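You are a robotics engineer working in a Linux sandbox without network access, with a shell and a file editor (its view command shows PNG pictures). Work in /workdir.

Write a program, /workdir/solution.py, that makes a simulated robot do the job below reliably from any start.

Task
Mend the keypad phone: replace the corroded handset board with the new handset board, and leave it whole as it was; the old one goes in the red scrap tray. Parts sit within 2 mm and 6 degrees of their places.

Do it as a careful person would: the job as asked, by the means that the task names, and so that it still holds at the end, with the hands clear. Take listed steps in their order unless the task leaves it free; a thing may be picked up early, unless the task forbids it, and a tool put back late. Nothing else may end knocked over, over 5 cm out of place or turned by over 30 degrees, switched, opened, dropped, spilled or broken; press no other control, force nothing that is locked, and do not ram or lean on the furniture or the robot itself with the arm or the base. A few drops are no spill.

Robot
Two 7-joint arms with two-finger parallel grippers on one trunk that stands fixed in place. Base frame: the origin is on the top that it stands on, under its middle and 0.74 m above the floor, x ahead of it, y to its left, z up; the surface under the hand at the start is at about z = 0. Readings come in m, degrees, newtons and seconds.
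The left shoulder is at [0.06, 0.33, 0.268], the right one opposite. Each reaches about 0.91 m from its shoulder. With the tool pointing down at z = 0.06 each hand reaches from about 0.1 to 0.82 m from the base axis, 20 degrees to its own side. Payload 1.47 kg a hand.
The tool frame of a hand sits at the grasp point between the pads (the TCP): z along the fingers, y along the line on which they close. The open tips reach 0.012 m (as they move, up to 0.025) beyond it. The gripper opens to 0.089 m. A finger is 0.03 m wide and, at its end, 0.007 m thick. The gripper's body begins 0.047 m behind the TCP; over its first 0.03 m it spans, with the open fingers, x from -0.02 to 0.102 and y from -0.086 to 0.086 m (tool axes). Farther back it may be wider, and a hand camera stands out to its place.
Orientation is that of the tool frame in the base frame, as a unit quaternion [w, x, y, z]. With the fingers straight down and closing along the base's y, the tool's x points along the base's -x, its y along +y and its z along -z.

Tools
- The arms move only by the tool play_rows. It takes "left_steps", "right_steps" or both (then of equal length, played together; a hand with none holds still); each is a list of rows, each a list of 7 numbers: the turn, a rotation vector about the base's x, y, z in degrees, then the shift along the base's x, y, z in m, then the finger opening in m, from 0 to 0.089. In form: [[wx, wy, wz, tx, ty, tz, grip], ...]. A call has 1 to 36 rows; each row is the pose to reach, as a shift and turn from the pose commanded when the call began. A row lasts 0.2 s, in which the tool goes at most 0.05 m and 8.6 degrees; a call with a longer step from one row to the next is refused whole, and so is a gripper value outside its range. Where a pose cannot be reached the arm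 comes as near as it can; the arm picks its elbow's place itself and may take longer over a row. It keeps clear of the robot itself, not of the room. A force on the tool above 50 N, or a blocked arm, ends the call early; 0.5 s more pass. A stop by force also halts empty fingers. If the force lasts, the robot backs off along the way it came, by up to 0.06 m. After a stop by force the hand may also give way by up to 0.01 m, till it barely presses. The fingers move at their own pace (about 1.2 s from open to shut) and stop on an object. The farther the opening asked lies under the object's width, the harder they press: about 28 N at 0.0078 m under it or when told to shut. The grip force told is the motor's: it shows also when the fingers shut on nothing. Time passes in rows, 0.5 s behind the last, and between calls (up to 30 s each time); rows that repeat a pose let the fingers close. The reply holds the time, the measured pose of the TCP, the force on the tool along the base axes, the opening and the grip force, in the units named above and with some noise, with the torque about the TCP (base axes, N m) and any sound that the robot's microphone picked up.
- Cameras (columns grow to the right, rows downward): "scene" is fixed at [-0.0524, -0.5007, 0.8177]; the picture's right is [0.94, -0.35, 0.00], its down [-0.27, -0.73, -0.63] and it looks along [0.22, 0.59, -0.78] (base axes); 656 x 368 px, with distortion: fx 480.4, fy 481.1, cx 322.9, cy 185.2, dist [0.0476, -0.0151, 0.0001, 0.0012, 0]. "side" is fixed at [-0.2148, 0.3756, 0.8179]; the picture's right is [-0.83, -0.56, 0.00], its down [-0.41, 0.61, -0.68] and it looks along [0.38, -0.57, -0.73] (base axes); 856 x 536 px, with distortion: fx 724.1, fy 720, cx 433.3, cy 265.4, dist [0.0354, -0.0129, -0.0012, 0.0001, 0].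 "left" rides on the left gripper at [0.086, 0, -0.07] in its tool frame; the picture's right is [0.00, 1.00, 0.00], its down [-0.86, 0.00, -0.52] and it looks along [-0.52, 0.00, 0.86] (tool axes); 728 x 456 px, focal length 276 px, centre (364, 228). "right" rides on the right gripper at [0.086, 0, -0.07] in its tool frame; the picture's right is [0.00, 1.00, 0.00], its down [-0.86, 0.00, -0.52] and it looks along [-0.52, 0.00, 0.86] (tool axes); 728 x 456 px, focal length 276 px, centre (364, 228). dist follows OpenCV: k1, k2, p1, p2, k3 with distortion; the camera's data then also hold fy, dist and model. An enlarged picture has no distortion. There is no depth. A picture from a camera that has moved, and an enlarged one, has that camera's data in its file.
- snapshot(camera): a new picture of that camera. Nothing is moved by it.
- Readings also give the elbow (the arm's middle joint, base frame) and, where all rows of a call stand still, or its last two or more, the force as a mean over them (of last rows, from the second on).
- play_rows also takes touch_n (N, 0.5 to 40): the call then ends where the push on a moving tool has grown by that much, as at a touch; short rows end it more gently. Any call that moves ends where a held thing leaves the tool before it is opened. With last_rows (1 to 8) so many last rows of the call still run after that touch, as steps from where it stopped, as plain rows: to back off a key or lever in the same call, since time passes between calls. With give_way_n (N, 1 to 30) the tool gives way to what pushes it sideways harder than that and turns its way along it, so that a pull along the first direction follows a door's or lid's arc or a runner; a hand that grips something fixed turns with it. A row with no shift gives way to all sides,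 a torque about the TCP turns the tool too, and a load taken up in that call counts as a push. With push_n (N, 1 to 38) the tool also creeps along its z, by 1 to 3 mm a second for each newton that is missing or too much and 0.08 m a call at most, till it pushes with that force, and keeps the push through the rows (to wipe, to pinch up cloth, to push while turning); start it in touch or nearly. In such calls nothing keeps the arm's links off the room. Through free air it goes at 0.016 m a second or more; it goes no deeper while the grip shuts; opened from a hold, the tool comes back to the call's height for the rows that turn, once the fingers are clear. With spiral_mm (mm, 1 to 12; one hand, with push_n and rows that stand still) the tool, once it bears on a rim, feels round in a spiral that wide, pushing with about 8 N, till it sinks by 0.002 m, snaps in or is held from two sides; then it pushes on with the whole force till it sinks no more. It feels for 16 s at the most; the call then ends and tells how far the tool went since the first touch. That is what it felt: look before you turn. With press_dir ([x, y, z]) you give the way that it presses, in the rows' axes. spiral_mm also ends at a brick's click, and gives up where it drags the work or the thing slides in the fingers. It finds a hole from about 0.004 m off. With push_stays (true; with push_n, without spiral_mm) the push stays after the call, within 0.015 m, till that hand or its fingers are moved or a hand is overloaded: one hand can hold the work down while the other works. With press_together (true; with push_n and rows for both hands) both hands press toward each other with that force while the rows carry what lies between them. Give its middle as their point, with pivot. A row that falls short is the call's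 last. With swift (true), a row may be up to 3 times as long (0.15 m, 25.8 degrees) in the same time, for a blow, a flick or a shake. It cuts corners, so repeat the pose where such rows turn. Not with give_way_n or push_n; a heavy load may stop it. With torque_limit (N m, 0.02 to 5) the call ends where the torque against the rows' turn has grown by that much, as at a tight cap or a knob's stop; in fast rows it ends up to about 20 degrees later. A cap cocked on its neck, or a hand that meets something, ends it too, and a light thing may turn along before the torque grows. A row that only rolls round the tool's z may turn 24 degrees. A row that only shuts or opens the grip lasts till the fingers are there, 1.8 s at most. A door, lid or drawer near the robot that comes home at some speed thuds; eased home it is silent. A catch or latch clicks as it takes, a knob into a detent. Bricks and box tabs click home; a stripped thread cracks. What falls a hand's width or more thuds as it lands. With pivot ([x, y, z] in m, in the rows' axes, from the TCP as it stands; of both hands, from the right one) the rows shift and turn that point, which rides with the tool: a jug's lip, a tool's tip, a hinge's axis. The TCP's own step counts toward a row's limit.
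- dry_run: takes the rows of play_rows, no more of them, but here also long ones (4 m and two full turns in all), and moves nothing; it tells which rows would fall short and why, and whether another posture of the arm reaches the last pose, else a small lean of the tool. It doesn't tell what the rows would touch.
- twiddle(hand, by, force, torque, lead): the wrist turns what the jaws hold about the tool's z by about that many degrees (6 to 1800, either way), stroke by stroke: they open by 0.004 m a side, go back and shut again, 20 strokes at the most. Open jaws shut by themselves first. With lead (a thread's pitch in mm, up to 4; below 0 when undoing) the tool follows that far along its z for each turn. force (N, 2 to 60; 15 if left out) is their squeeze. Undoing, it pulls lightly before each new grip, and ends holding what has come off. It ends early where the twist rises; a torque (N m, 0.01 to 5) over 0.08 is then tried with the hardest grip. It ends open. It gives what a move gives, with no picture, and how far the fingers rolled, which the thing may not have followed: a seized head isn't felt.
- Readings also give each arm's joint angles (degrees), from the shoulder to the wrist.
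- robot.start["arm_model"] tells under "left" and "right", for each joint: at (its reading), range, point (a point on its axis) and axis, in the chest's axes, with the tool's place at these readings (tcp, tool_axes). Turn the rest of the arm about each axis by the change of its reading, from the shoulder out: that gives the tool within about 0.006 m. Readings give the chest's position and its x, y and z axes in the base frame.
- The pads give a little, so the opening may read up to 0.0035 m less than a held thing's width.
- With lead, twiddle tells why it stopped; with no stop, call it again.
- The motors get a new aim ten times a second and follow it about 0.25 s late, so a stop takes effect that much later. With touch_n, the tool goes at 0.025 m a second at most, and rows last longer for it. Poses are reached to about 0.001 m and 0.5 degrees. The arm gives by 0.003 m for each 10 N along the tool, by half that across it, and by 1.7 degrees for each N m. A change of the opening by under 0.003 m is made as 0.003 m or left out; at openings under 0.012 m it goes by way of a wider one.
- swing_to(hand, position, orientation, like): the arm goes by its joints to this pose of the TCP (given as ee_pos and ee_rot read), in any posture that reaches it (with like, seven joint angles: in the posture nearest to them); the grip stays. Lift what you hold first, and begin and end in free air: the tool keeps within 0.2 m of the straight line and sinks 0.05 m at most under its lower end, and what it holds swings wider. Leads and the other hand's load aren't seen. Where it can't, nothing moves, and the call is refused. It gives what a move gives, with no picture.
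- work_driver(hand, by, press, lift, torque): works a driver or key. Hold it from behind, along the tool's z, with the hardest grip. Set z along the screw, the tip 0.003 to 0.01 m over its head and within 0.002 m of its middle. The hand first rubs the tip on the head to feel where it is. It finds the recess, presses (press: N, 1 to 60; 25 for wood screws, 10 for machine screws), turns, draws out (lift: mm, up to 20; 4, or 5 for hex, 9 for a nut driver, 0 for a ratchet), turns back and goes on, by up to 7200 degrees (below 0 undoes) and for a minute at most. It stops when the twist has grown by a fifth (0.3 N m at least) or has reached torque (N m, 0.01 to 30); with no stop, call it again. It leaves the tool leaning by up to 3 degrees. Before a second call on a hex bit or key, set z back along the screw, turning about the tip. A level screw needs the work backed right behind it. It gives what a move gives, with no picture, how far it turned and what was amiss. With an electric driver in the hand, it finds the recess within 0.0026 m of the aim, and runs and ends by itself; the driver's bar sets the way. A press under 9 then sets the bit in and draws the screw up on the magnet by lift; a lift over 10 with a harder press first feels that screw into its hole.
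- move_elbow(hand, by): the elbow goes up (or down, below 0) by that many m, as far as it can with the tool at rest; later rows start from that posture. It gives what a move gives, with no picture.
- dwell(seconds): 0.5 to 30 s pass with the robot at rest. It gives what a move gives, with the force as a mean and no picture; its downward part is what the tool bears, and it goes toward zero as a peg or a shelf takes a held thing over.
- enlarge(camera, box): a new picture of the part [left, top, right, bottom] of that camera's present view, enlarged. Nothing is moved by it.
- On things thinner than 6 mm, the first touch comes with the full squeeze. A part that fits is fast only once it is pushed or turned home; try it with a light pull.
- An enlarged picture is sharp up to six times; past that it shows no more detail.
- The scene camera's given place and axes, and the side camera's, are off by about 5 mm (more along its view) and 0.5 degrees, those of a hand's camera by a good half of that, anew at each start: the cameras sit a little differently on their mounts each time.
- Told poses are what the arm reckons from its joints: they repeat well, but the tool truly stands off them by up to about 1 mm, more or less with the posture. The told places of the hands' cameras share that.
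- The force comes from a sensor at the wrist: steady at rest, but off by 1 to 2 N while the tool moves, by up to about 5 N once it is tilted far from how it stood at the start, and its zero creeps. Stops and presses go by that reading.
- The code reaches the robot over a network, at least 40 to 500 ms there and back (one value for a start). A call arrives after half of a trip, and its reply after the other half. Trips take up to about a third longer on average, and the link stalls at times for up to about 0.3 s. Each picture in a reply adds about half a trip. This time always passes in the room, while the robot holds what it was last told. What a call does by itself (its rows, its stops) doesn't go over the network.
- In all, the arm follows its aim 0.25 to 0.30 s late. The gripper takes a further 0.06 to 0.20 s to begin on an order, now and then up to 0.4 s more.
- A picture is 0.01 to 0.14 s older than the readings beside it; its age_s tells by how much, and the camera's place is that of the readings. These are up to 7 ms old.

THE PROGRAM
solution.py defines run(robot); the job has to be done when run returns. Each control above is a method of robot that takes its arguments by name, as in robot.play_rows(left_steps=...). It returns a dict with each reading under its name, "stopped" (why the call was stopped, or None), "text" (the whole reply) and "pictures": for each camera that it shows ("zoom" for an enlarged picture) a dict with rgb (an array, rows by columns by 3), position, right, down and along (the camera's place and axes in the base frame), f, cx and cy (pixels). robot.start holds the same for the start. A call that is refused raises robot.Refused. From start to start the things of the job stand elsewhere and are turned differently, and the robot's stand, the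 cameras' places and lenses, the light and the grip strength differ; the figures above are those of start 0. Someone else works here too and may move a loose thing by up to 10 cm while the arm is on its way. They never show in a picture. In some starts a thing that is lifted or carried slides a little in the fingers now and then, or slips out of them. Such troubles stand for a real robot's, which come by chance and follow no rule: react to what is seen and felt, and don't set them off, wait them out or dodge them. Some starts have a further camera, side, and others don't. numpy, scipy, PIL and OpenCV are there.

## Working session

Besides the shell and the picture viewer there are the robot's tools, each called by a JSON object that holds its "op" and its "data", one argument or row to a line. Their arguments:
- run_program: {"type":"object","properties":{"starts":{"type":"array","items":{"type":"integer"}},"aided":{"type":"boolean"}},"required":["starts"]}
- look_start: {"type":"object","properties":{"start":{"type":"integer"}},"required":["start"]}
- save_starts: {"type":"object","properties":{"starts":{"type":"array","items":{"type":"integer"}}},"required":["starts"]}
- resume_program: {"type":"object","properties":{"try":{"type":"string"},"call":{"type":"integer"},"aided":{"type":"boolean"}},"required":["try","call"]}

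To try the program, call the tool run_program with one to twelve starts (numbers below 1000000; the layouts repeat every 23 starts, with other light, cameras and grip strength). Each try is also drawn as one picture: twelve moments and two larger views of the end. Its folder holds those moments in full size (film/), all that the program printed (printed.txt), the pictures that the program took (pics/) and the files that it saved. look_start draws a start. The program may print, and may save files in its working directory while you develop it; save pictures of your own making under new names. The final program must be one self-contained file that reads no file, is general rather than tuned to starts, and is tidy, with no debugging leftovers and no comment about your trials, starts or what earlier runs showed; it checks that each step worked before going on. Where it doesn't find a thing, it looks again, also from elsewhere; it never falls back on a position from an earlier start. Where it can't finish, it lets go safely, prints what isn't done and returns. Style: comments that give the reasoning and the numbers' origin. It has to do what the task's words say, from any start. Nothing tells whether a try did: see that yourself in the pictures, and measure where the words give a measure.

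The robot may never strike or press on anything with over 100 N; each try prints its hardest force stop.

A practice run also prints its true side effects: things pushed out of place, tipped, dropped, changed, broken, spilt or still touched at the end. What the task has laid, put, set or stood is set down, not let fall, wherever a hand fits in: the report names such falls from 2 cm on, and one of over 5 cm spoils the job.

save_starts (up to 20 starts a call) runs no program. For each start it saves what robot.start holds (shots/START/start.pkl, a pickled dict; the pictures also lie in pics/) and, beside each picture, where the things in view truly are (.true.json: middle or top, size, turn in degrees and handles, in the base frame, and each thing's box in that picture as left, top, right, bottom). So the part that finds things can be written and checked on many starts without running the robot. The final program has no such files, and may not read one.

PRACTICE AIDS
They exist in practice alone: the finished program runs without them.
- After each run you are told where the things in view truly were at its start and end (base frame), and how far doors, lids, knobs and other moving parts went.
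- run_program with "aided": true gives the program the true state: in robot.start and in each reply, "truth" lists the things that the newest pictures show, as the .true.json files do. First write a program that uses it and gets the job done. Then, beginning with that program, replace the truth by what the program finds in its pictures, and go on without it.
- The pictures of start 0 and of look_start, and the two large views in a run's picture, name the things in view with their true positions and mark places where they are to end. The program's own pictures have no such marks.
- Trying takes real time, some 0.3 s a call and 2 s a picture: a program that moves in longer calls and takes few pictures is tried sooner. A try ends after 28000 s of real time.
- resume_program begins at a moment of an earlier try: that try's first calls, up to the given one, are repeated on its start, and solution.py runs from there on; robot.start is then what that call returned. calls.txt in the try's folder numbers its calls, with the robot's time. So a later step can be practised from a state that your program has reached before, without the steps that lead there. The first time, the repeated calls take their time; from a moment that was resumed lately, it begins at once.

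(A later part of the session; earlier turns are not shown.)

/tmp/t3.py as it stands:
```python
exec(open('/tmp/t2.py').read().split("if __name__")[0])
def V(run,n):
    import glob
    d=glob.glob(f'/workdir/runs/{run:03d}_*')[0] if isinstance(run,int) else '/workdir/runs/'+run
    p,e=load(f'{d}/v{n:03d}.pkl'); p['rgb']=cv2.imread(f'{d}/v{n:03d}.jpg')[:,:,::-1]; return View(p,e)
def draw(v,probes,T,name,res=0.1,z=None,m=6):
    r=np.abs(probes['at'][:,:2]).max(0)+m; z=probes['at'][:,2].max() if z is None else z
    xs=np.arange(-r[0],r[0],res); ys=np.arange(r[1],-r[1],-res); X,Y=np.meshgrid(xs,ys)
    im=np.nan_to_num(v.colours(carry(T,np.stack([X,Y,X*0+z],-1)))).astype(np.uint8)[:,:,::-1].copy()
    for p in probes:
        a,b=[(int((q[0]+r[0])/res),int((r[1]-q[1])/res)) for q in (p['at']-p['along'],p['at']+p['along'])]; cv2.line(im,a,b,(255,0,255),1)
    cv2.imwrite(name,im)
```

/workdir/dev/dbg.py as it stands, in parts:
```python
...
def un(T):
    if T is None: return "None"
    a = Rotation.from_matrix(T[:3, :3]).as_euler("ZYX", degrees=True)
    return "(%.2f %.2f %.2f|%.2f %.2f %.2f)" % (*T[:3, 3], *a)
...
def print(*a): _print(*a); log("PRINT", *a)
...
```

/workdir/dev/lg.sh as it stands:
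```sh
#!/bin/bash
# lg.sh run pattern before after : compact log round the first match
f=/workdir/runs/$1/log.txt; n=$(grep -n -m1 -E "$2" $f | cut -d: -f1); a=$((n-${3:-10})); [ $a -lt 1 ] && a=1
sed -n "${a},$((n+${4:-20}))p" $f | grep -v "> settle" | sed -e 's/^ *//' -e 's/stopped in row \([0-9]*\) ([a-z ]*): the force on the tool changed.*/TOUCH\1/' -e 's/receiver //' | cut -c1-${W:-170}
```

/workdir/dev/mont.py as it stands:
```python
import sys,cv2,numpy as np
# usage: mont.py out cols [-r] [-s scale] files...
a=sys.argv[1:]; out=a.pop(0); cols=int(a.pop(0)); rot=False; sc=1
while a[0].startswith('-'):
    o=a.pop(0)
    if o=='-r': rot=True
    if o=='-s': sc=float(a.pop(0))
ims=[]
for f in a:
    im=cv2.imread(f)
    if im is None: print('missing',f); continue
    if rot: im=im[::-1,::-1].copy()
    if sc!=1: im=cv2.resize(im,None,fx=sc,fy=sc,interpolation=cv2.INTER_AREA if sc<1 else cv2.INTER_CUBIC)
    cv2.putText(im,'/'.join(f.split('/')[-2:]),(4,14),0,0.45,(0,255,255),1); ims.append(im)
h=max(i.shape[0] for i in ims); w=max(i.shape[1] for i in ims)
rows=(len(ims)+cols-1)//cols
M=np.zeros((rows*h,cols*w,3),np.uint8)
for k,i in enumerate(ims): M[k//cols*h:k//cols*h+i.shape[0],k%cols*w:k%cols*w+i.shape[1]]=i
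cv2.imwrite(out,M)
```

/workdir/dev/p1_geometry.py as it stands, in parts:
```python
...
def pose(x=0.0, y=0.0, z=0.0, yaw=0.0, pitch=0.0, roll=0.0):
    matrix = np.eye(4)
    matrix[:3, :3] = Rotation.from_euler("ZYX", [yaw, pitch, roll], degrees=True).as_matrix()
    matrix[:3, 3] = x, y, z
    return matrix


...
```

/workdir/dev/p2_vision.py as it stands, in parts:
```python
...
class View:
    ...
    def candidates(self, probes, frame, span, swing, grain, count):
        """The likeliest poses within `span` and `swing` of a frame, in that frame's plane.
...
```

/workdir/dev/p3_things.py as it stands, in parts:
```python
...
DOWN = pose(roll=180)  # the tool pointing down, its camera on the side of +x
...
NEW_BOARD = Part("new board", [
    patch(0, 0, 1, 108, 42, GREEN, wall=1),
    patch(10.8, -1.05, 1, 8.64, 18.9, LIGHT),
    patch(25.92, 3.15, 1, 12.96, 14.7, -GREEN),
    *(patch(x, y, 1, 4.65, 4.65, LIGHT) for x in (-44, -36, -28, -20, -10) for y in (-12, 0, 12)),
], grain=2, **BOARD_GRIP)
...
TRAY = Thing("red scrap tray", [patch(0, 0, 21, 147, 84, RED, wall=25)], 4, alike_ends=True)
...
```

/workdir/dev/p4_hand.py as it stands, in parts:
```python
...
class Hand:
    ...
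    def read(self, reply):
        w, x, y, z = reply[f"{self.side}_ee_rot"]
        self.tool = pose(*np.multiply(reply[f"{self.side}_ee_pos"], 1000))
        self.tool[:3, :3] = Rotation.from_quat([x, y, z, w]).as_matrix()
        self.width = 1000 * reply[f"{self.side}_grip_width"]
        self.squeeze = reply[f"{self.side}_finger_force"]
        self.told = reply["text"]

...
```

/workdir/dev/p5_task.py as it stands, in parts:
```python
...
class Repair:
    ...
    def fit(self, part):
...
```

View /tmp/m.png

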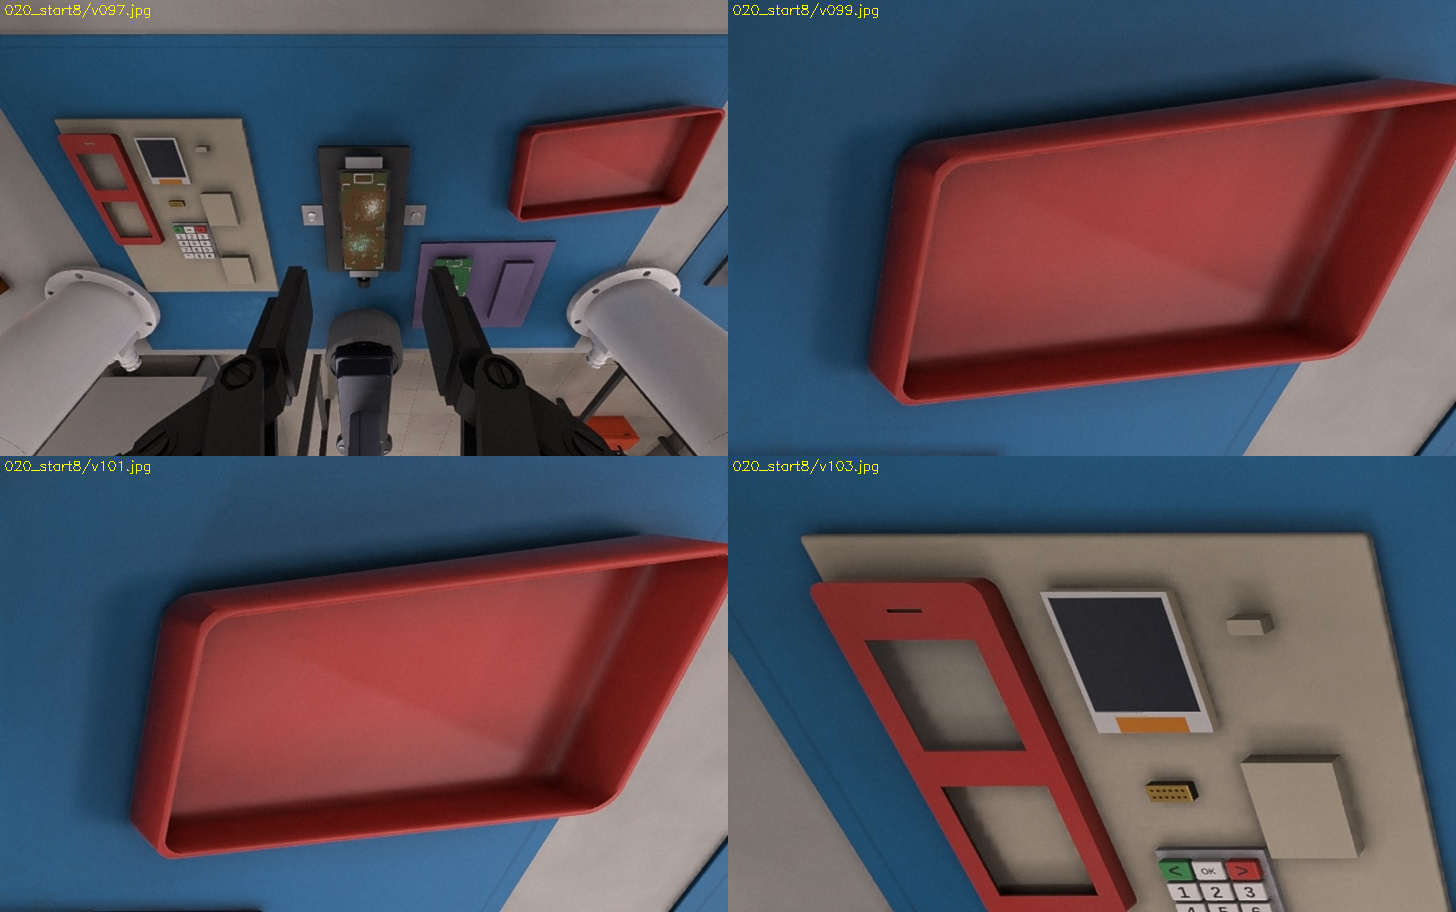

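```bash
cd /workdir; python3 dev/mont.py /tmp/m.png 2 runs/020_start12/v157.jpg runs/020_start12/v169.jpg runs/020_start11/v145.jpg runs/020_start11/v143.jpg
```

```text
(no output)
```

View /tmp/m.png

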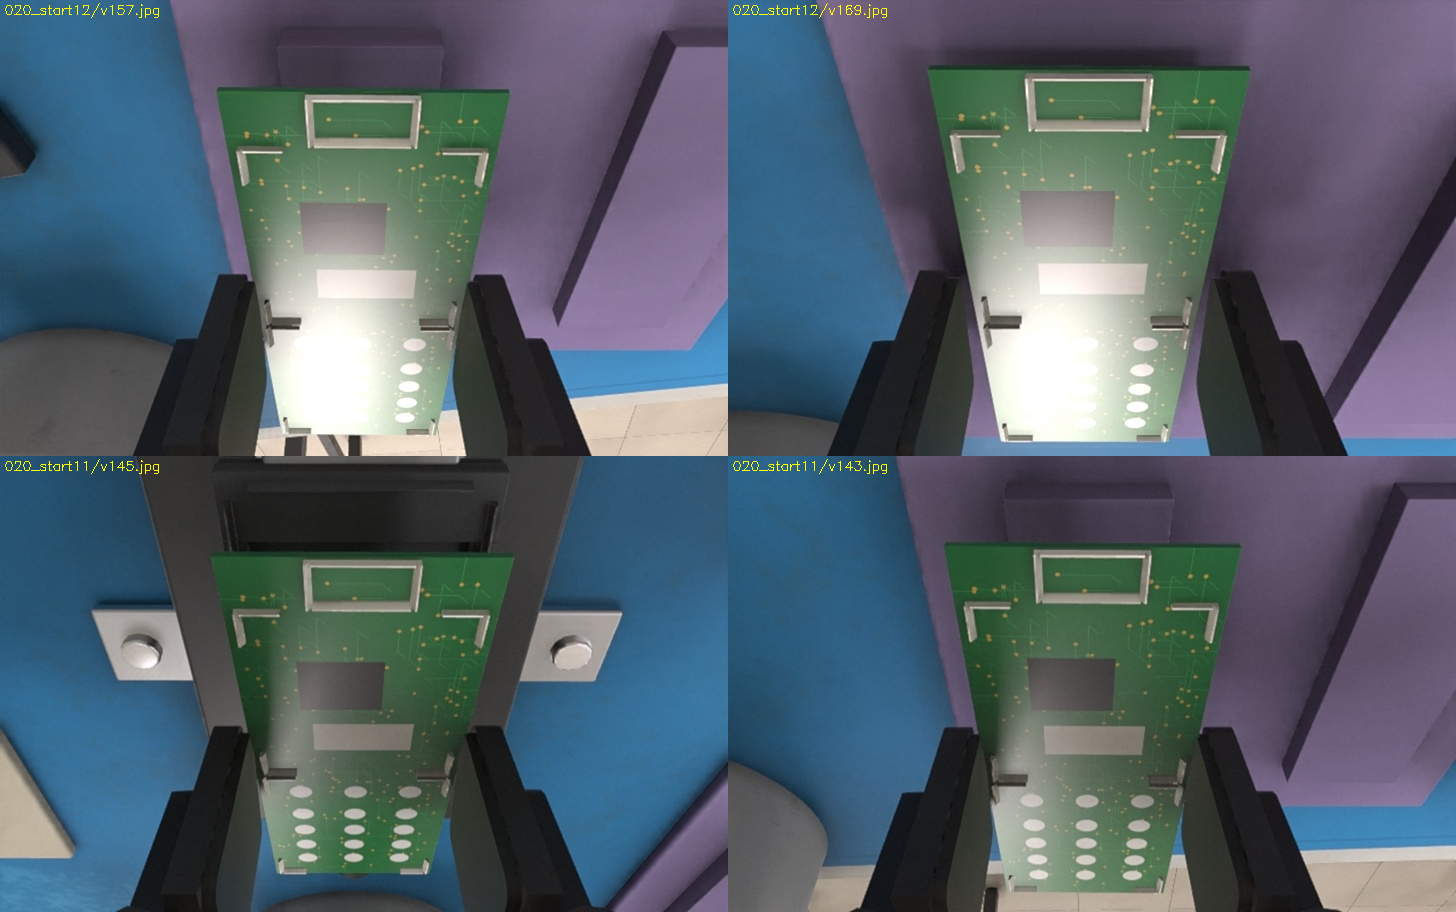

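```bash
cd /workdir; cat > /tmp/a5.py <<'E'
exec(open('/tmp/t3.py').read())
v=V('020_start11',145)
mount=pose(86.2,0,-70.3,pitch=-31.13)@pose(yaw=90)
tool=pose(191.5,-0.5,65.8,0.04,11.93,0.35)@DOWN
g=tool@inv(pose(1.90,-0.19,23.78,0.19,12.21,0.53)@DOWN)
print(un(g))
P=NEW_BOARD.probes
for s in [g,*v.candidates(P,g,10,15,2,3)]:
    T,q=v.fit(P,s,2); print(un(s),un(T),q)
for d in[(0,0,0),(-2,0,0),(2,0,0),(0,0,-2),(0,0,2),(0,0,0,0,3),(0,0,0,0,-3),(0,0,0,0,6),(0,0,0,0,-6)]:
    T,q=v.fit(P,g@pose(*d),2); print(d,un(T),q)
draw(v,P,g,'/tmp/b.png',z=1)
E
python3 /tmp/a5.py
```

```text
[189.72  -0.38  42.01  -0.11  -0.28  -0.18]
[189.72  -0.38  42.01  -0.11  -0.28  -0.18] [188.51  -0.27  41.88  -0.72  -1.45   0.52] 0.2413793103448276
[189.72  -0.38  42.01  -0.11  -0.28  -0.18] [188.51  -0.27  41.88  -0.72  -1.45   0.52] 0.2413793103448276
[189.74  10.29  41.98  -3.86  -0.29  -0.16] [183.64  11.95  37.48   0.18   1.88   0.58] 0.19827586206896552
[189.7  -11.05  42.04   3.64  -0.27  -0.19] [182.69 -12.96  36.44  -1.47   2.28   1.19] 0.23275862068965517
(0, 0, 0) [188.51  -0.27  41.88  -0.72  -1.45   0.52] 0.2413793103448276
(-2, 0, 0) [186.13  -0.1   39.69  -0.02   0.12  -0.13] 0.23275862068965517
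(2, 0, 0) [189.49  -0.39  40.72  -0.41  -4.16   0.3 ] 0.9051724137931034
(0, 0, -2) [189.49  -0.39  40.72  -0.41  -4.17   0.31] 0.9051724137931034
(0, 0, 2) [188.33  -0.42  41.93  -0.23  -1.12   0.04] 0.2672413793103448
(0, 0, 0, 0, 3) [186.41  -0.07  39.96  -0.05  -0.05  -0.07] 0.2413793103448276
(0, 0, 0, 0, -3) [189.5   -0.39  40.72  -0.41  -4.17   0.31] 0.9051724137931034
(0, 0, 0, 0, 6) [190.42  -0.27  43.13  -0.76   1.35   0.7 ] 0.1810344827586207
(0, 0, 0, 0, -6) [189.5   -0.39  40.73  -0.41  -4.18   0.31] 0.9051724137931034
```

View /tmp/b.png

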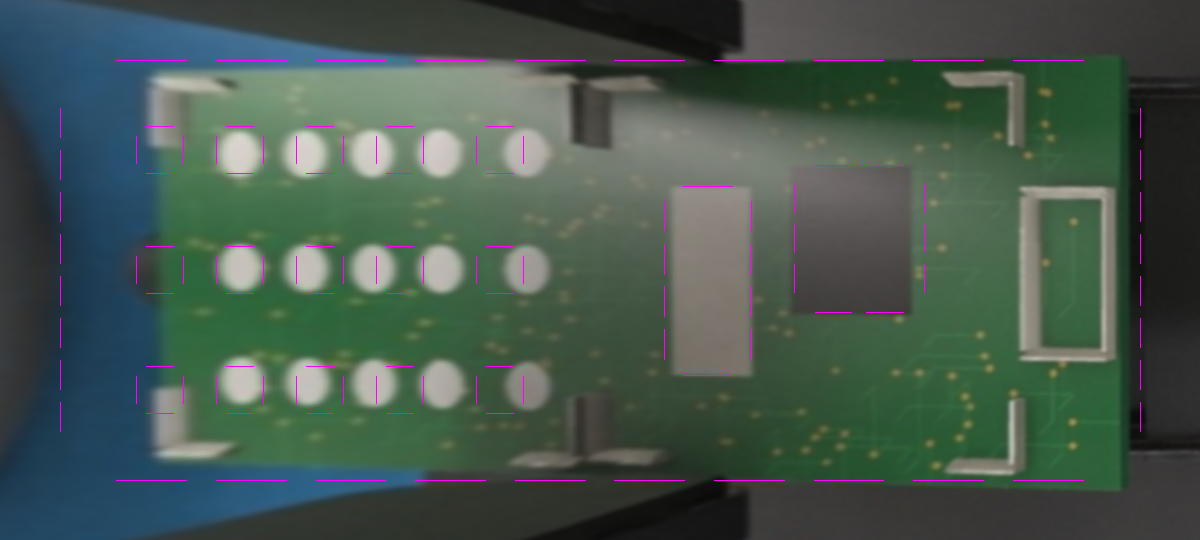

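```bash
cd /workdir; for s in 7 10; do echo == $s; grep -E "look.*corroded" runs/020_start$s/log.txt | head -2; W=130 dev/lg.sh 020_start$s "> pick new board" 1 46; done
```

```text
== 7
    look v107 corroded board (189.04 0.41 26.08|-0.01 -0.17 -0.20) q [0.92, 0.92, 0.92, 0.64]
    look v113 corroded board (189.10 0.51 25.86|-0.02 -0.10 -0.16) q [0.97, 0.97]
misfit 158.67 -11.64
> pick new board 
#148 t255 l (92.20 -114.10 45.40|-10.00 12.12 0.32) F [-0.3, 0.1, 0.2] w44.9 0.0 
#149 t257 l (92.20 -113.30 45.70|-9.78 12.00 0.24) F [-0.2, 0.1, -0.1] w44.9 0.2 
> lower 8.37 
#150 t260 l (92.60 -113.40 37.10|-9.78 12.00 0.24) F [-0.1, 0.0, -0.4] w44.9 0.0 
#151 t261 l (92.70 -113.60 38.20|-9.78 12.00 0.24) F [-0.3, -0.2, -0.2] w44.9 0.2 
look v152 new board (91.66 -112.99 14.29|-9.89 0.03 -0.11) q [0.91, 0.91]
misfit 0.36 0.15
#153 t263 l (92.70 -113.60 38.20|-9.78 12.00 0.24) F [-0.4, 0.1, -0.1] w42.1 27.3 
#154 t265 l (92.60 -113.50 44.30|-9.78 12.00 0.24) F [-0.5, 0.1, 0.1] w42.1 27.5 
#155 t267 l (92.70 -113.60 66.10|-9.80 11.87 0.02) F [-0.3, 0.1, -0.1] w42.1 26.7 
look v156 new board (91.59 -113.07 42.39|-9.91 0.00 -0.88) q [0.84, 0.84, 0.38, 0.43]
grip (1.11 -0.33 23.89|0.20 11.94 0.83)
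> bring_over (189.04 0.41 26.08|-0.01 -0.17 -0.20) 
#157 t270 l (190.10 0.30 65.50|0.30 11.48 0.72) F [-0.4, -0.1, -0.1] w42.1 26.8 
look v158 new board (188.90 0.92 41.99|0.07 -0.44 -0.16) q [0.91, 0.91, 0.38, 0.47]
grip (1.05 -0.32 23.85|0.22 11.95 0.85)
> seat (189.04 0.41 26.08|-0.01 -0.17 -0.20) 
#159 t272 l (190.40 0.10 55.70|0.15 11.93 0.36) F [-0.3, 0.1, 0.1] w42.1 26.8 
#160 t273 l (190.30 -0.40 55.60|0.46 11.93 1.08) F [-0.4, 0.1, -0.2] w42.1 27.0 
#161 t274 l (189.40 -0.10 56.10|0.26 11.93 0.26) F [-0.2, 0.3, 0.0] w42.1 27.7 
#162 t276 l (189.50 -0.10 55.80|0.10 11.71 0.93) F [-0.8, 0.0, 0.0] w42.1 27.3 
#163 t277 l (189.60 -0.20 55.90|-0.02 11.82 0.92) F [-0.3, 0.2, -0.1] w42.1 27.0 
#164 t279 l (190.90 0.60 55.80|0.17 12.06 0.48) F [-0.7, 0.3, -0.2] w42.1 26.9 
#165 t280 l (189.90 0.40 55.60|-0.05 11.59 0.69) F [-0.3, 0.0, 0.0] w42.1 26.9 
look v166 new board (188.86 1.00 31.83|-0.22 -0.42 -0.22) q [0.9, 0.9, 0.48, 0.46]
grip (1.04 -0.33 23.81|0.21 11.99 0.87)
misfit 0.83 -0.01
#167 t281 l (190.80 -0.30 55.90|0.37 11.93 0.27) F [-0.5, 0.1, -0.1] w42.1 27.3 
#168 t283 l (189.80 -0.30 56.70|0.45 11.93 0.97) F [-0.7, 0.2, -0.2] w42.1 27.5 
#169 t284 l (190.20 -0.40 55.10|0.11 11.93 1.05) F [-0.5, -0.1, -0.1] w42.1 27.7 
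#170 t286 l (190.00 0.40 56.10|0.13 11.71 0.13) F [-0.3, 0.2, -0.3] w42.1 26.5 
look v171 new board (188.71 0.87 32.60|-0.01 -0.24 -0.78) q [0.9, 0.9, 0.41, 0.47]
grip (1.06 -0.33 23.83|0.21 11.99 0.85)
misfit 0.58 0.79
> lower 8 
#172 t288 l (190.10 0.40 52.60|0.13 11.82 0.13) F [-0.4, 0.1, -0.1] w42.1 26.8 TOUCH8
misfit 0.15 2.87
#173 t289 l (189.90 0.50 58.80|0.13 11.82 0.13) F [-0.6, 0.0, -0.2] w42.1 26.8 
look v174 new board (188.75 0.71 34.89|-0.05 -0.17 -0.78) q [0.89, 0.89, 0.47, 0.38]
grip (1.08 -0.33 23.87|0.23 11.94 0.86)
#175 t291 l (191.00 -0.70 55.80|0.34 11.82 1.07) F [-0.8, 0.4, 0.1] w42.1 27.6 
#176 t292 l (189.90 0.10 55.50|0.10 11.93 0.93) F [-0.1, 0.1, 0.1] w42.1 27.5 
== 10
    look v106 corroded board (189.61 -0.48 26.18|0.10 -0.22 0.02) q [0.92, 0.92, 0.58, 0.86]
    look v111 corroded board (189.53 -0.20 26.03|0.05 -0.22 -0.05) q [0.94, 0.94]
misfit 202.71 -12.08
> pick new board 
#146 t303 l (53.40 -146.70 45.80|-2.21 11.94 -0.23) F [0.0, -0.4, 0.6] w45.1 0.1 
#147 t305 l (52.00 -146.20 45.60|-2.44 12.06 -0.14) F [0.5, -0.5, 0.3] w45.1 0.1 
#148 t307 l (52.50 -146.50 45.30|-2.06 12.06 0.13) F [0.5, -0.3, 0.4] w45.1 0.2 
#149 t309 l (53.30 -146.20 45.50|-2.06 12.06 0.13) F [0.4, -0.6, 0.5] w45.1 0.0 
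#150 t310 l (53.00 -146.80 45.00|-2.20 12.06 -0.12) F [0.3, -0.5, 0.4] w45.1 0.0 
#151 t312 l (53.30 -146.30 45.80|-2.10 11.94 -0.22) F [0.3, -0.3, 0.6] w45.1 0.1 
#152 t314 l (52.70 -146.50 45.40|-2.05 12.06 0.24) F [0.4, -0.4, 0.2] w45.1 0.1 
> lower 8.27 
#153 t318 l (52.90 -146.30 37.20|-2.05 12.06 0.24) F [0.4, -0.5, 0.6] w45.1 0.1 
#154 t319 l (52.90 -146.40 37.20|-2.05 12.06 0.24) F [0.4, -0.3, 0.5] w45.1 0.0 
look v155 new board (51.98 -146.29 14.11|-2.23 -0.12 0.02) q [0.98, 0.98]
misfit 0.26 0.23
#156 t321 l (53.00 -146.40 38.40|-1.94 12.06 0.14) F [0.1, 0.3, 3.1] w42.0 21.8 
#157 t324 l (52.90 -146.30 43.90|-2.05 12.06 0.24) F [0.4, -0.2, 0.1] w42.0 21.4 
#158 t326 l (52.80 -146.50 66.10|-2.05 12.06 0.24) F [0.4, -0.4, 0.4] w42.0 21.7 
look v159 new board (51.45 -146.29 41.66|-2.18 -0.02 0.61) q [0.95, 0.95, 0.47, 0.41]
grip (1.23 0.12 24.21|0.02 12.01 -0.35)
> bring_over (189.61 -0.48 26.18|0.10 -0.22 0.02) 
#160 t331 l (190.90 -0.40 66.00|-0.28 11.59 -0.49) F [0.1, -0.6, 0.3] w42.0 21.5 
look v161 new board (189.91 -0.42 41.67|-0.33 -0.47 -0.22) q [0.95, 0.95, 0.47, 0.51]
grip (1.16 0.09 24.17|0.02 12.03 -0.31)
> seat (189.61 -0.48 26.18|0.10 -0.22 0.02) 
#162 t333 l (191.30 -0.20 56.80|0.18 12.17 -0.44) F [0.5, -0.6, 0.4] w42.0 21.5 
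#163 t335 l (190.80 -0.40 56.60|0.35 11.93 0.04) F [0.4, -0.3, 0.2] w42.0 22.0 
look v164 new board (189.76 -0.31 32.34|0.20 -0.23 0.30) q [0.95, 0.95, 0.51, 0.47]
grip (1.19 0.11 24.16|0.01 12.06 -0.35)
misfit 0.31 0.26
> lower 8 
#165 t338 l (190.70 -0.20 51.80|0.35 11.93 0.04) F [1.1, -0.7, 1.1] w42.0 22.1 TOUCH9
misfit 0.48 1.66
#166 t340 l (190.20 -0.50 57.90|0.35 11.93 0.04) F [0.2, -0.6, 0.2] w42.0 21.9 
look v167 new board (189.37 -0.42 33.82|0.21 0.10 0.29) q [0.95, 0.95, 0.4, 0.48]
grip (1.03 0.11 24.09|0.00 11.73 -0.34)
#168 t342 l (190.00 -0.40 56.80|0.17 11.37 -0.56) F [0.5, -0.5, 0.4] w42.0 21.8 
#169 t344 l (190.80 -0.40 56.10|0.33 11.36 -0.20) F [0.4, -0.4, 0.3] w42.0 21.0 
look v170 new board (190.54 -0.23 32.31|0.26 -0.39 0.14) q [0.95, 0.95, 0.47, 0.47]
grip (1.00 0.11 24.05|0.00 11.73 -0.37)
misfit 1.06 0.32
#171 t346 l (189.80 -0.30 56.30|-0.16 11.71 -0.48) F [0.3, -0.2, 0.5] w42.0 21.4 
#172 t348 l (190.20 -0.10 56.30|0.19 11.71 -0.44) F [0.3, -0.5, 0.5] w42.0 21.2 
look v173 new board (189.48 -0.36 32.12|0.18 -0.05 -0.14) q [0.95, 0.95, 0.51, 0.47]
grip (1.01 0.11 24.06|0.00 11.74 -0.37)
```

```bash
cd /workdir; for s in 5 6 7 9 10 11; do echo == $s; grep -E "look.*corroded" runs/020_start$s/log.txt | head -2| cut -c1-90; awk '/> pick new board/{f=1} /> swing/{f=0} f' runs/020_start$s/log.txt | awk '/> seat/{g=1} g' | grep -E "TOUCH|stopped|misfit|look|PRINT|release" | sed -e 's/^ *//' -e 's/stopped in row \([0-9]*\) ([a-z ]*): the force on the tool changed.*/TOUCH\1/;s/ q .*//' | cut -c1-100 ; done
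```

```text
== 5
    look v099 corroded board (189.41 -0.37 25.87|0.08 -0.24 -0.18) q [0.94, 0.94, 0.36, 0.
    look v102 corroded board (189.52 -0.06 26.10|0.07 -0.14 -0.02) q [0.97, 0.97]
look v151 new board (189.63 -0.43 31.40|0.03 -0.37 -0.32)
misfit 0.26 -0.31
#152 t258 l (190.60 -0.60 52.10|0.02 11.59 0.23) F [0.8, 0.0, 0.2] w42.0 26.9 TOUCH8
misfit 0.17 2.35
look v154 new board (189.17 -0.05 34.33|0.04 -0.21 -0.29)
look v156 new board (189.65 -0.68 31.30|0.05 -0.23 -0.30)
misfit 0.43 -0.52
#157 t264 l (190.80 -0.90 50.50|0.02 11.59 0.23) F [0.3, -0.2, 0.3] w42.0 27.1 TOUCH12
misfit 0.56 0.80
> release 
look v161 new board (189.84 -0.08 26.33|0.09 0.03 -0.10)
misfit 0.53 0.73
== 6
    look v097 corroded board (189.02 0.15 26.11|-0.03 -0.30 0.00) q [0.94, 0.94, 0.75, 0.1
    look v101 corroded board (188.90 0.00 25.86|-0.07 -0.24 0.04) q [0.92, 0.92]
look v141 new board (188.83 -0.14 32.22|-0.26 -0.31 0.02)
misfit 0.57 0.12
#142 t256 l (190.20 -0.10 52.20|-0.24 11.71 -0.14) F [1.2, 0.0, 0.2] w41.9 27.1 TOUCH10
misfit 0.60 1.75
look v144 new board (188.75 -0.20 33.94|-0.19 -0.03 -0.00)
look v146 new board (188.84 0.07 32.83|-0.21 -0.05 0.03)
misfit 0.33 0.97
#147 t262 l (190.70 0.40 51.90|-0.24 11.82 -0.14) F [0.7, 0.0, -0.3] w41.9 27.2 TOUCH11
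misfit 0.80 1.70
look v149 new board (189.82 0.16 33.38|-0.21 0.16 0.01)
look v157 new board (189.10 -0.09 32.63|-0.01 -0.26 0.08)
misfit 0.27 0.57
#158 t277 l (190.20 -0.10 50.20|-0.01 11.36 -0.12) F [0.8, 0.0, 0.3] w41.9 27.0 TOUCH12
misfit 0.48 -0.22
> release 
look v162 new board (189.17 0.03 25.94|-0.02 -0.08 0.05)
misfit 0.21 0.05
== 7
    look v107 corroded board (189.04 0.41 26.08|-0.01 -0.17 -0.20) q [0.92, 0.92, 0.92, 0.
    look v113 corroded board (189.10 0.51 25.86|-0.02 -0.10 -0.16) q [0.97, 0.97]
look v166 new board (188.86 1.00 31.83|-0.22 -0.42 -0.22)
misfit 0.83 -0.01
look v171 new board (188.71 0.87 32.60|-0.01 -0.24 -0.78)
misfit 0.58 0.79
#172 t288 l (190.10 0.40 52.60|0.13 11.82 0.13) F [-0.4, 0.1, -0.1] w42.1 26.8 TOUCH8
misfit 0.15 2.87
look v174 new board (188.75 0.71 34.89|-0.05 -0.17 -0.78)
look v177 new board (188.91 0.77 31.82|-0.15 -0.06 0.03)
misfit 0.53 -0.09
#178 t295 l (190.50 -0.20 51.50|0.10 11.93 0.93) F [-0.5, 0.3, 0.1] w42.1 27.1 TOUCH10
misfit 0.59 1.80
look v180 new board (188.60 0.79 33.83|-0.15 -0.04 0.01)
look v182 new board (189.02 0.62 32.31|-0.16 -0.43 -0.31)
misfit 0.37 0.50
#183 t300 l (190.30 -0.20 51.70|0.06 11.48 0.58) F [0.2, -0.1, -0.2] w42.1 26.8 TOUCH10
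misfit 0.65 2.08
look v185 new board (189.29 0.27 34.29|-0.16 -0.36 -0.36)
PRINT Trying again: the new board does not go into its seat.
#186 t305 l (190.50 -0.20 50.10|0.06 11.48 0.58) F [-0.2, 0.0, 0.4] w42.1 27.5 TOUCH15
> release 
look v190 new board (189.16 0.45 26.08|-0.04 0.07 -0.13)
misfit 0.16 0.24
== 9
    look v112 corroded board (190.50 -0.16 26.21|-0.27 -0.41 0.16) q [0.92, 0.92, 0.14, 0.
    look v123 corroded board (189.99 0.06 26.34|-0.29 -0.45 0.20) q [0.81, 0.81]
look v158 new board (190.44 -0.19 31.84|-0.16 -0.31 0.03)
misfit 0.15 -0.24
#159 t281 l (192.20 -0.50 49.70|0.07 11.82 0.70) F [0.5, 0.3, 0.7] w41.9 27.3 TOUCH11
misfit 0.25 0.33
> release 
look v163 new board (190.80 -0.26 26.60|-0.15 -0.25 0.09)
misfit 0.40 0.56
== 10
    look v106 corroded board (189.61 -0.48 26.18|0.10 -0.22 0.02) q [0.92, 0.92, 0.58, 0.8
    look v111 corroded board (189.53 -0.20 26.03|0.05 -0.22 -0.05) q [0.94, 0.94]
look v164 new board (189.76 -0.31 32.34|0.20 -0.23 0.30)
misfit 0.31 0.26
#165 t338 l (190.70 -0.20 51.80|0.35 11.93 0.04) F [1.1, -0.7, 1.1] w42.0 22.1 TOUCH9
misfit 0.48 1.66
look v167 new board (189.37 -0.42 33.82|0.21 0.10 0.29)
look v170 new board (190.54 -0.23 32.31|0.26 -0.39 0.14)
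misfit 1.06 0.32
look v173 new board (189.48 -0.36 32.12|0.18 -0.05 -0.14)
misfit 0.25 0.14
#174 t351 l (190.60 -0.30 51.90|0.19 11.71 -0.44) F [0.7, -0.3, 0.6] w42.0 21.7 TOUCH10
misfit 0.13 1.86
look v176 new board (189.67 -0.48 34.02|0.17 0.07 -0.21)
look v178 new board (189.59 -0.51 32.50|0.19 -0.46 0.31)
misfit 0.13 0.61
#179 t359 l (190.30 -0.30 51.80|0.35 11.25 0.03) F [0.8, -0.4, 0.7] w42.0 22.0 TOUCH10
misfit 0.41 1.83
look v181 new board (189.42 -0.19 34.00|0.21 -0.04 0.26)
PRINT Trying again: the new board does not go into its seat.
#182 t365 l (190.30 -0.50 51.80|0.35 11.25 0.03) F [0.7, -0.2, 0.4] w42.0 21.3 TOUCH13
> release 
look v186 new board (190.29 -0.10 26.13|-0.05 -0.11 -0.01)
misfit 0.89 0.06
== 11
    look v106 corroded board (189.46 -0.25 26.58|-0.06 -0.03 0.02) q [0.94, 0.94, 0.33, 0.
    look v110 corroded board (189.28 -0.18 26.42|-0.09 -0.06 0.11) q [0.86, 0.86]
```

```bash
cd /workdir; grep -h "look.*tray" runs/020_start*/log.txt | grep -v None | cut -c1-130 | head -30; cat > /tmp/a5.py <<'E'
exec(open('/tmp/t3.py').read())
v=V('020_start8',101)
g=pose(244.6,-216.2,6,-83)
draw(v,TRAY.probes,g,'/tmp/b1.png',z=21,res=0.2,m=25)
draw(v,TRAY.probes,g,'/tmp/b2.png',z=-4,res=0.2,m=25)
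cv2.imwrite('/tmp/b.png',np.hstack([cv2.imread('/tmp/b1.png'),cv2.imread('/tmp/b2.png')]))
E
python3 /tmp/a5.py
```

```text
    look v104 red scrap tray (268.87 -142.27 8.10|78.09 -0.21 0.01) q [1.0, 1.0]
    look v118 tray's end (267.09 -143.91 6.60|-101.90 0.13 -0.12) q [1.0, 0.44, 1.0]
    look v121 tray's end (267.46 -143.72 5.78|-101.91 0.06 0.02) q [1.0, 0.44]
    look v127 red scrap tray (269.39 -142.91 8.56|77.94 -0.33 -5.41) q [0.75, 0.75]
    look v104 red scrap tray (246.94 -181.70 6.31|92.32 0.35 -0.14) q [1.0, 1.0]
    look v117 tray's end (247.08 -182.37 6.94|-87.85 0.22 0.25) q [1.0, 1.0]
    look v120 tray's end (246.93 -181.76 6.70|-87.90 0.22 0.32) q [1.0, 0.44]
    look v126 red scrap tray (248.21 -181.46 9.54|92.16 0.04 -4.66) q [0.75, 0.75]
    look v106 red scrap tray (244.24 -201.24 4.77|-78.55 -0.69 0.55) q [1.0, 1.0]
    look v120 tray's end (245.37 -200.92 6.48|-78.92 0.16 0.23) q [1.0, 1.0, 0.5]
    look v123 tray's end (245.17 -200.55 5.89|-78.93 0.10 0.06) q [1.0, 0.44]
    look v129 red scrap tray (246.64 -200.41 8.81|101.31 0.26 -4.77) q [0.85, 0.85]
    look v097 red scrap tray (216.30 -212.29 6.30|78.31 0.29 0.03) q [0.97, 0.97]
    look v109 tray's end (216.04 -212.40 6.12|-101.69 -0.06 -0.14) q [1.0, 0.44, 1.0]
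    look v112 tray's end (216.27 -212.05 5.88|-101.67 -0.04 -0.08) q [1.0, 1.0]
    look v118 red scrap tray (217.30 -210.92 9.08|77.95 -0.46 -4.59) q [0.85, 0.85]
    look v095 red scrap tray (299.87 -168.87 7.60|68.58 -0.47 -0.20) q [1.0, 1.0]
    look v108 tray's end (299.57 -169.74 5.77|-111.92 -0.17 -0.13) q [1.0, 1.0, 0.61]
    look v111 tray's end (299.88 -169.25 5.40|-111.51 -0.13 -0.03) q [1.0, 0.44]
    look v117 red scrap tray (300.20 -169.56 8.58|68.71 2.99 0.74) q [0.75, 0.75]
    look v105 red scrap tray (253.97 -221.09 5.16|-93.47 -0.59 -0.05) q [0.97, 0.5]
    look v120 tray's end (256.06 -220.16 5.85|-93.47 -0.03 -0.02) q [1.0, 0.44, 0.44]
    look v123 tray's end (256.17 -220.03 5.51|-93.50 -0.05 -0.11) q [1.0, 0.44]
    look v129 red scrap tray (256.13 -219.34 8.79|86.69 0.12 -5.03) q [0.7, 0.72]
    look v103 red scrap tray (242.44 180.03 1.15|-89.85 -0.61 -0.01) q [0.75, 0.5]
    look v154 red scrap tray (242.70 185.98 -4.04|-89.96 -0.02 0.11) q [0.72, 0.72]
    look v110 red scrap tray (243.89 -193.90 5.42|91.38 0.31 -0.44) q [1.0, 1.0]
    look v130 tray's end (243.67 -194.68 6.28|-88.81 -0.19 0.11) q [1.0, 1.0, 0.44]
    look v133 tray's end (243.79 -194.09 5.76|-88.83 -0.22 0.26) q [1.0, 0.44]
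    look v139 red scrap tray (245.68 -193.54 8.87|91.26 -0.05 -5.11) q [0.72, 0.72]
```

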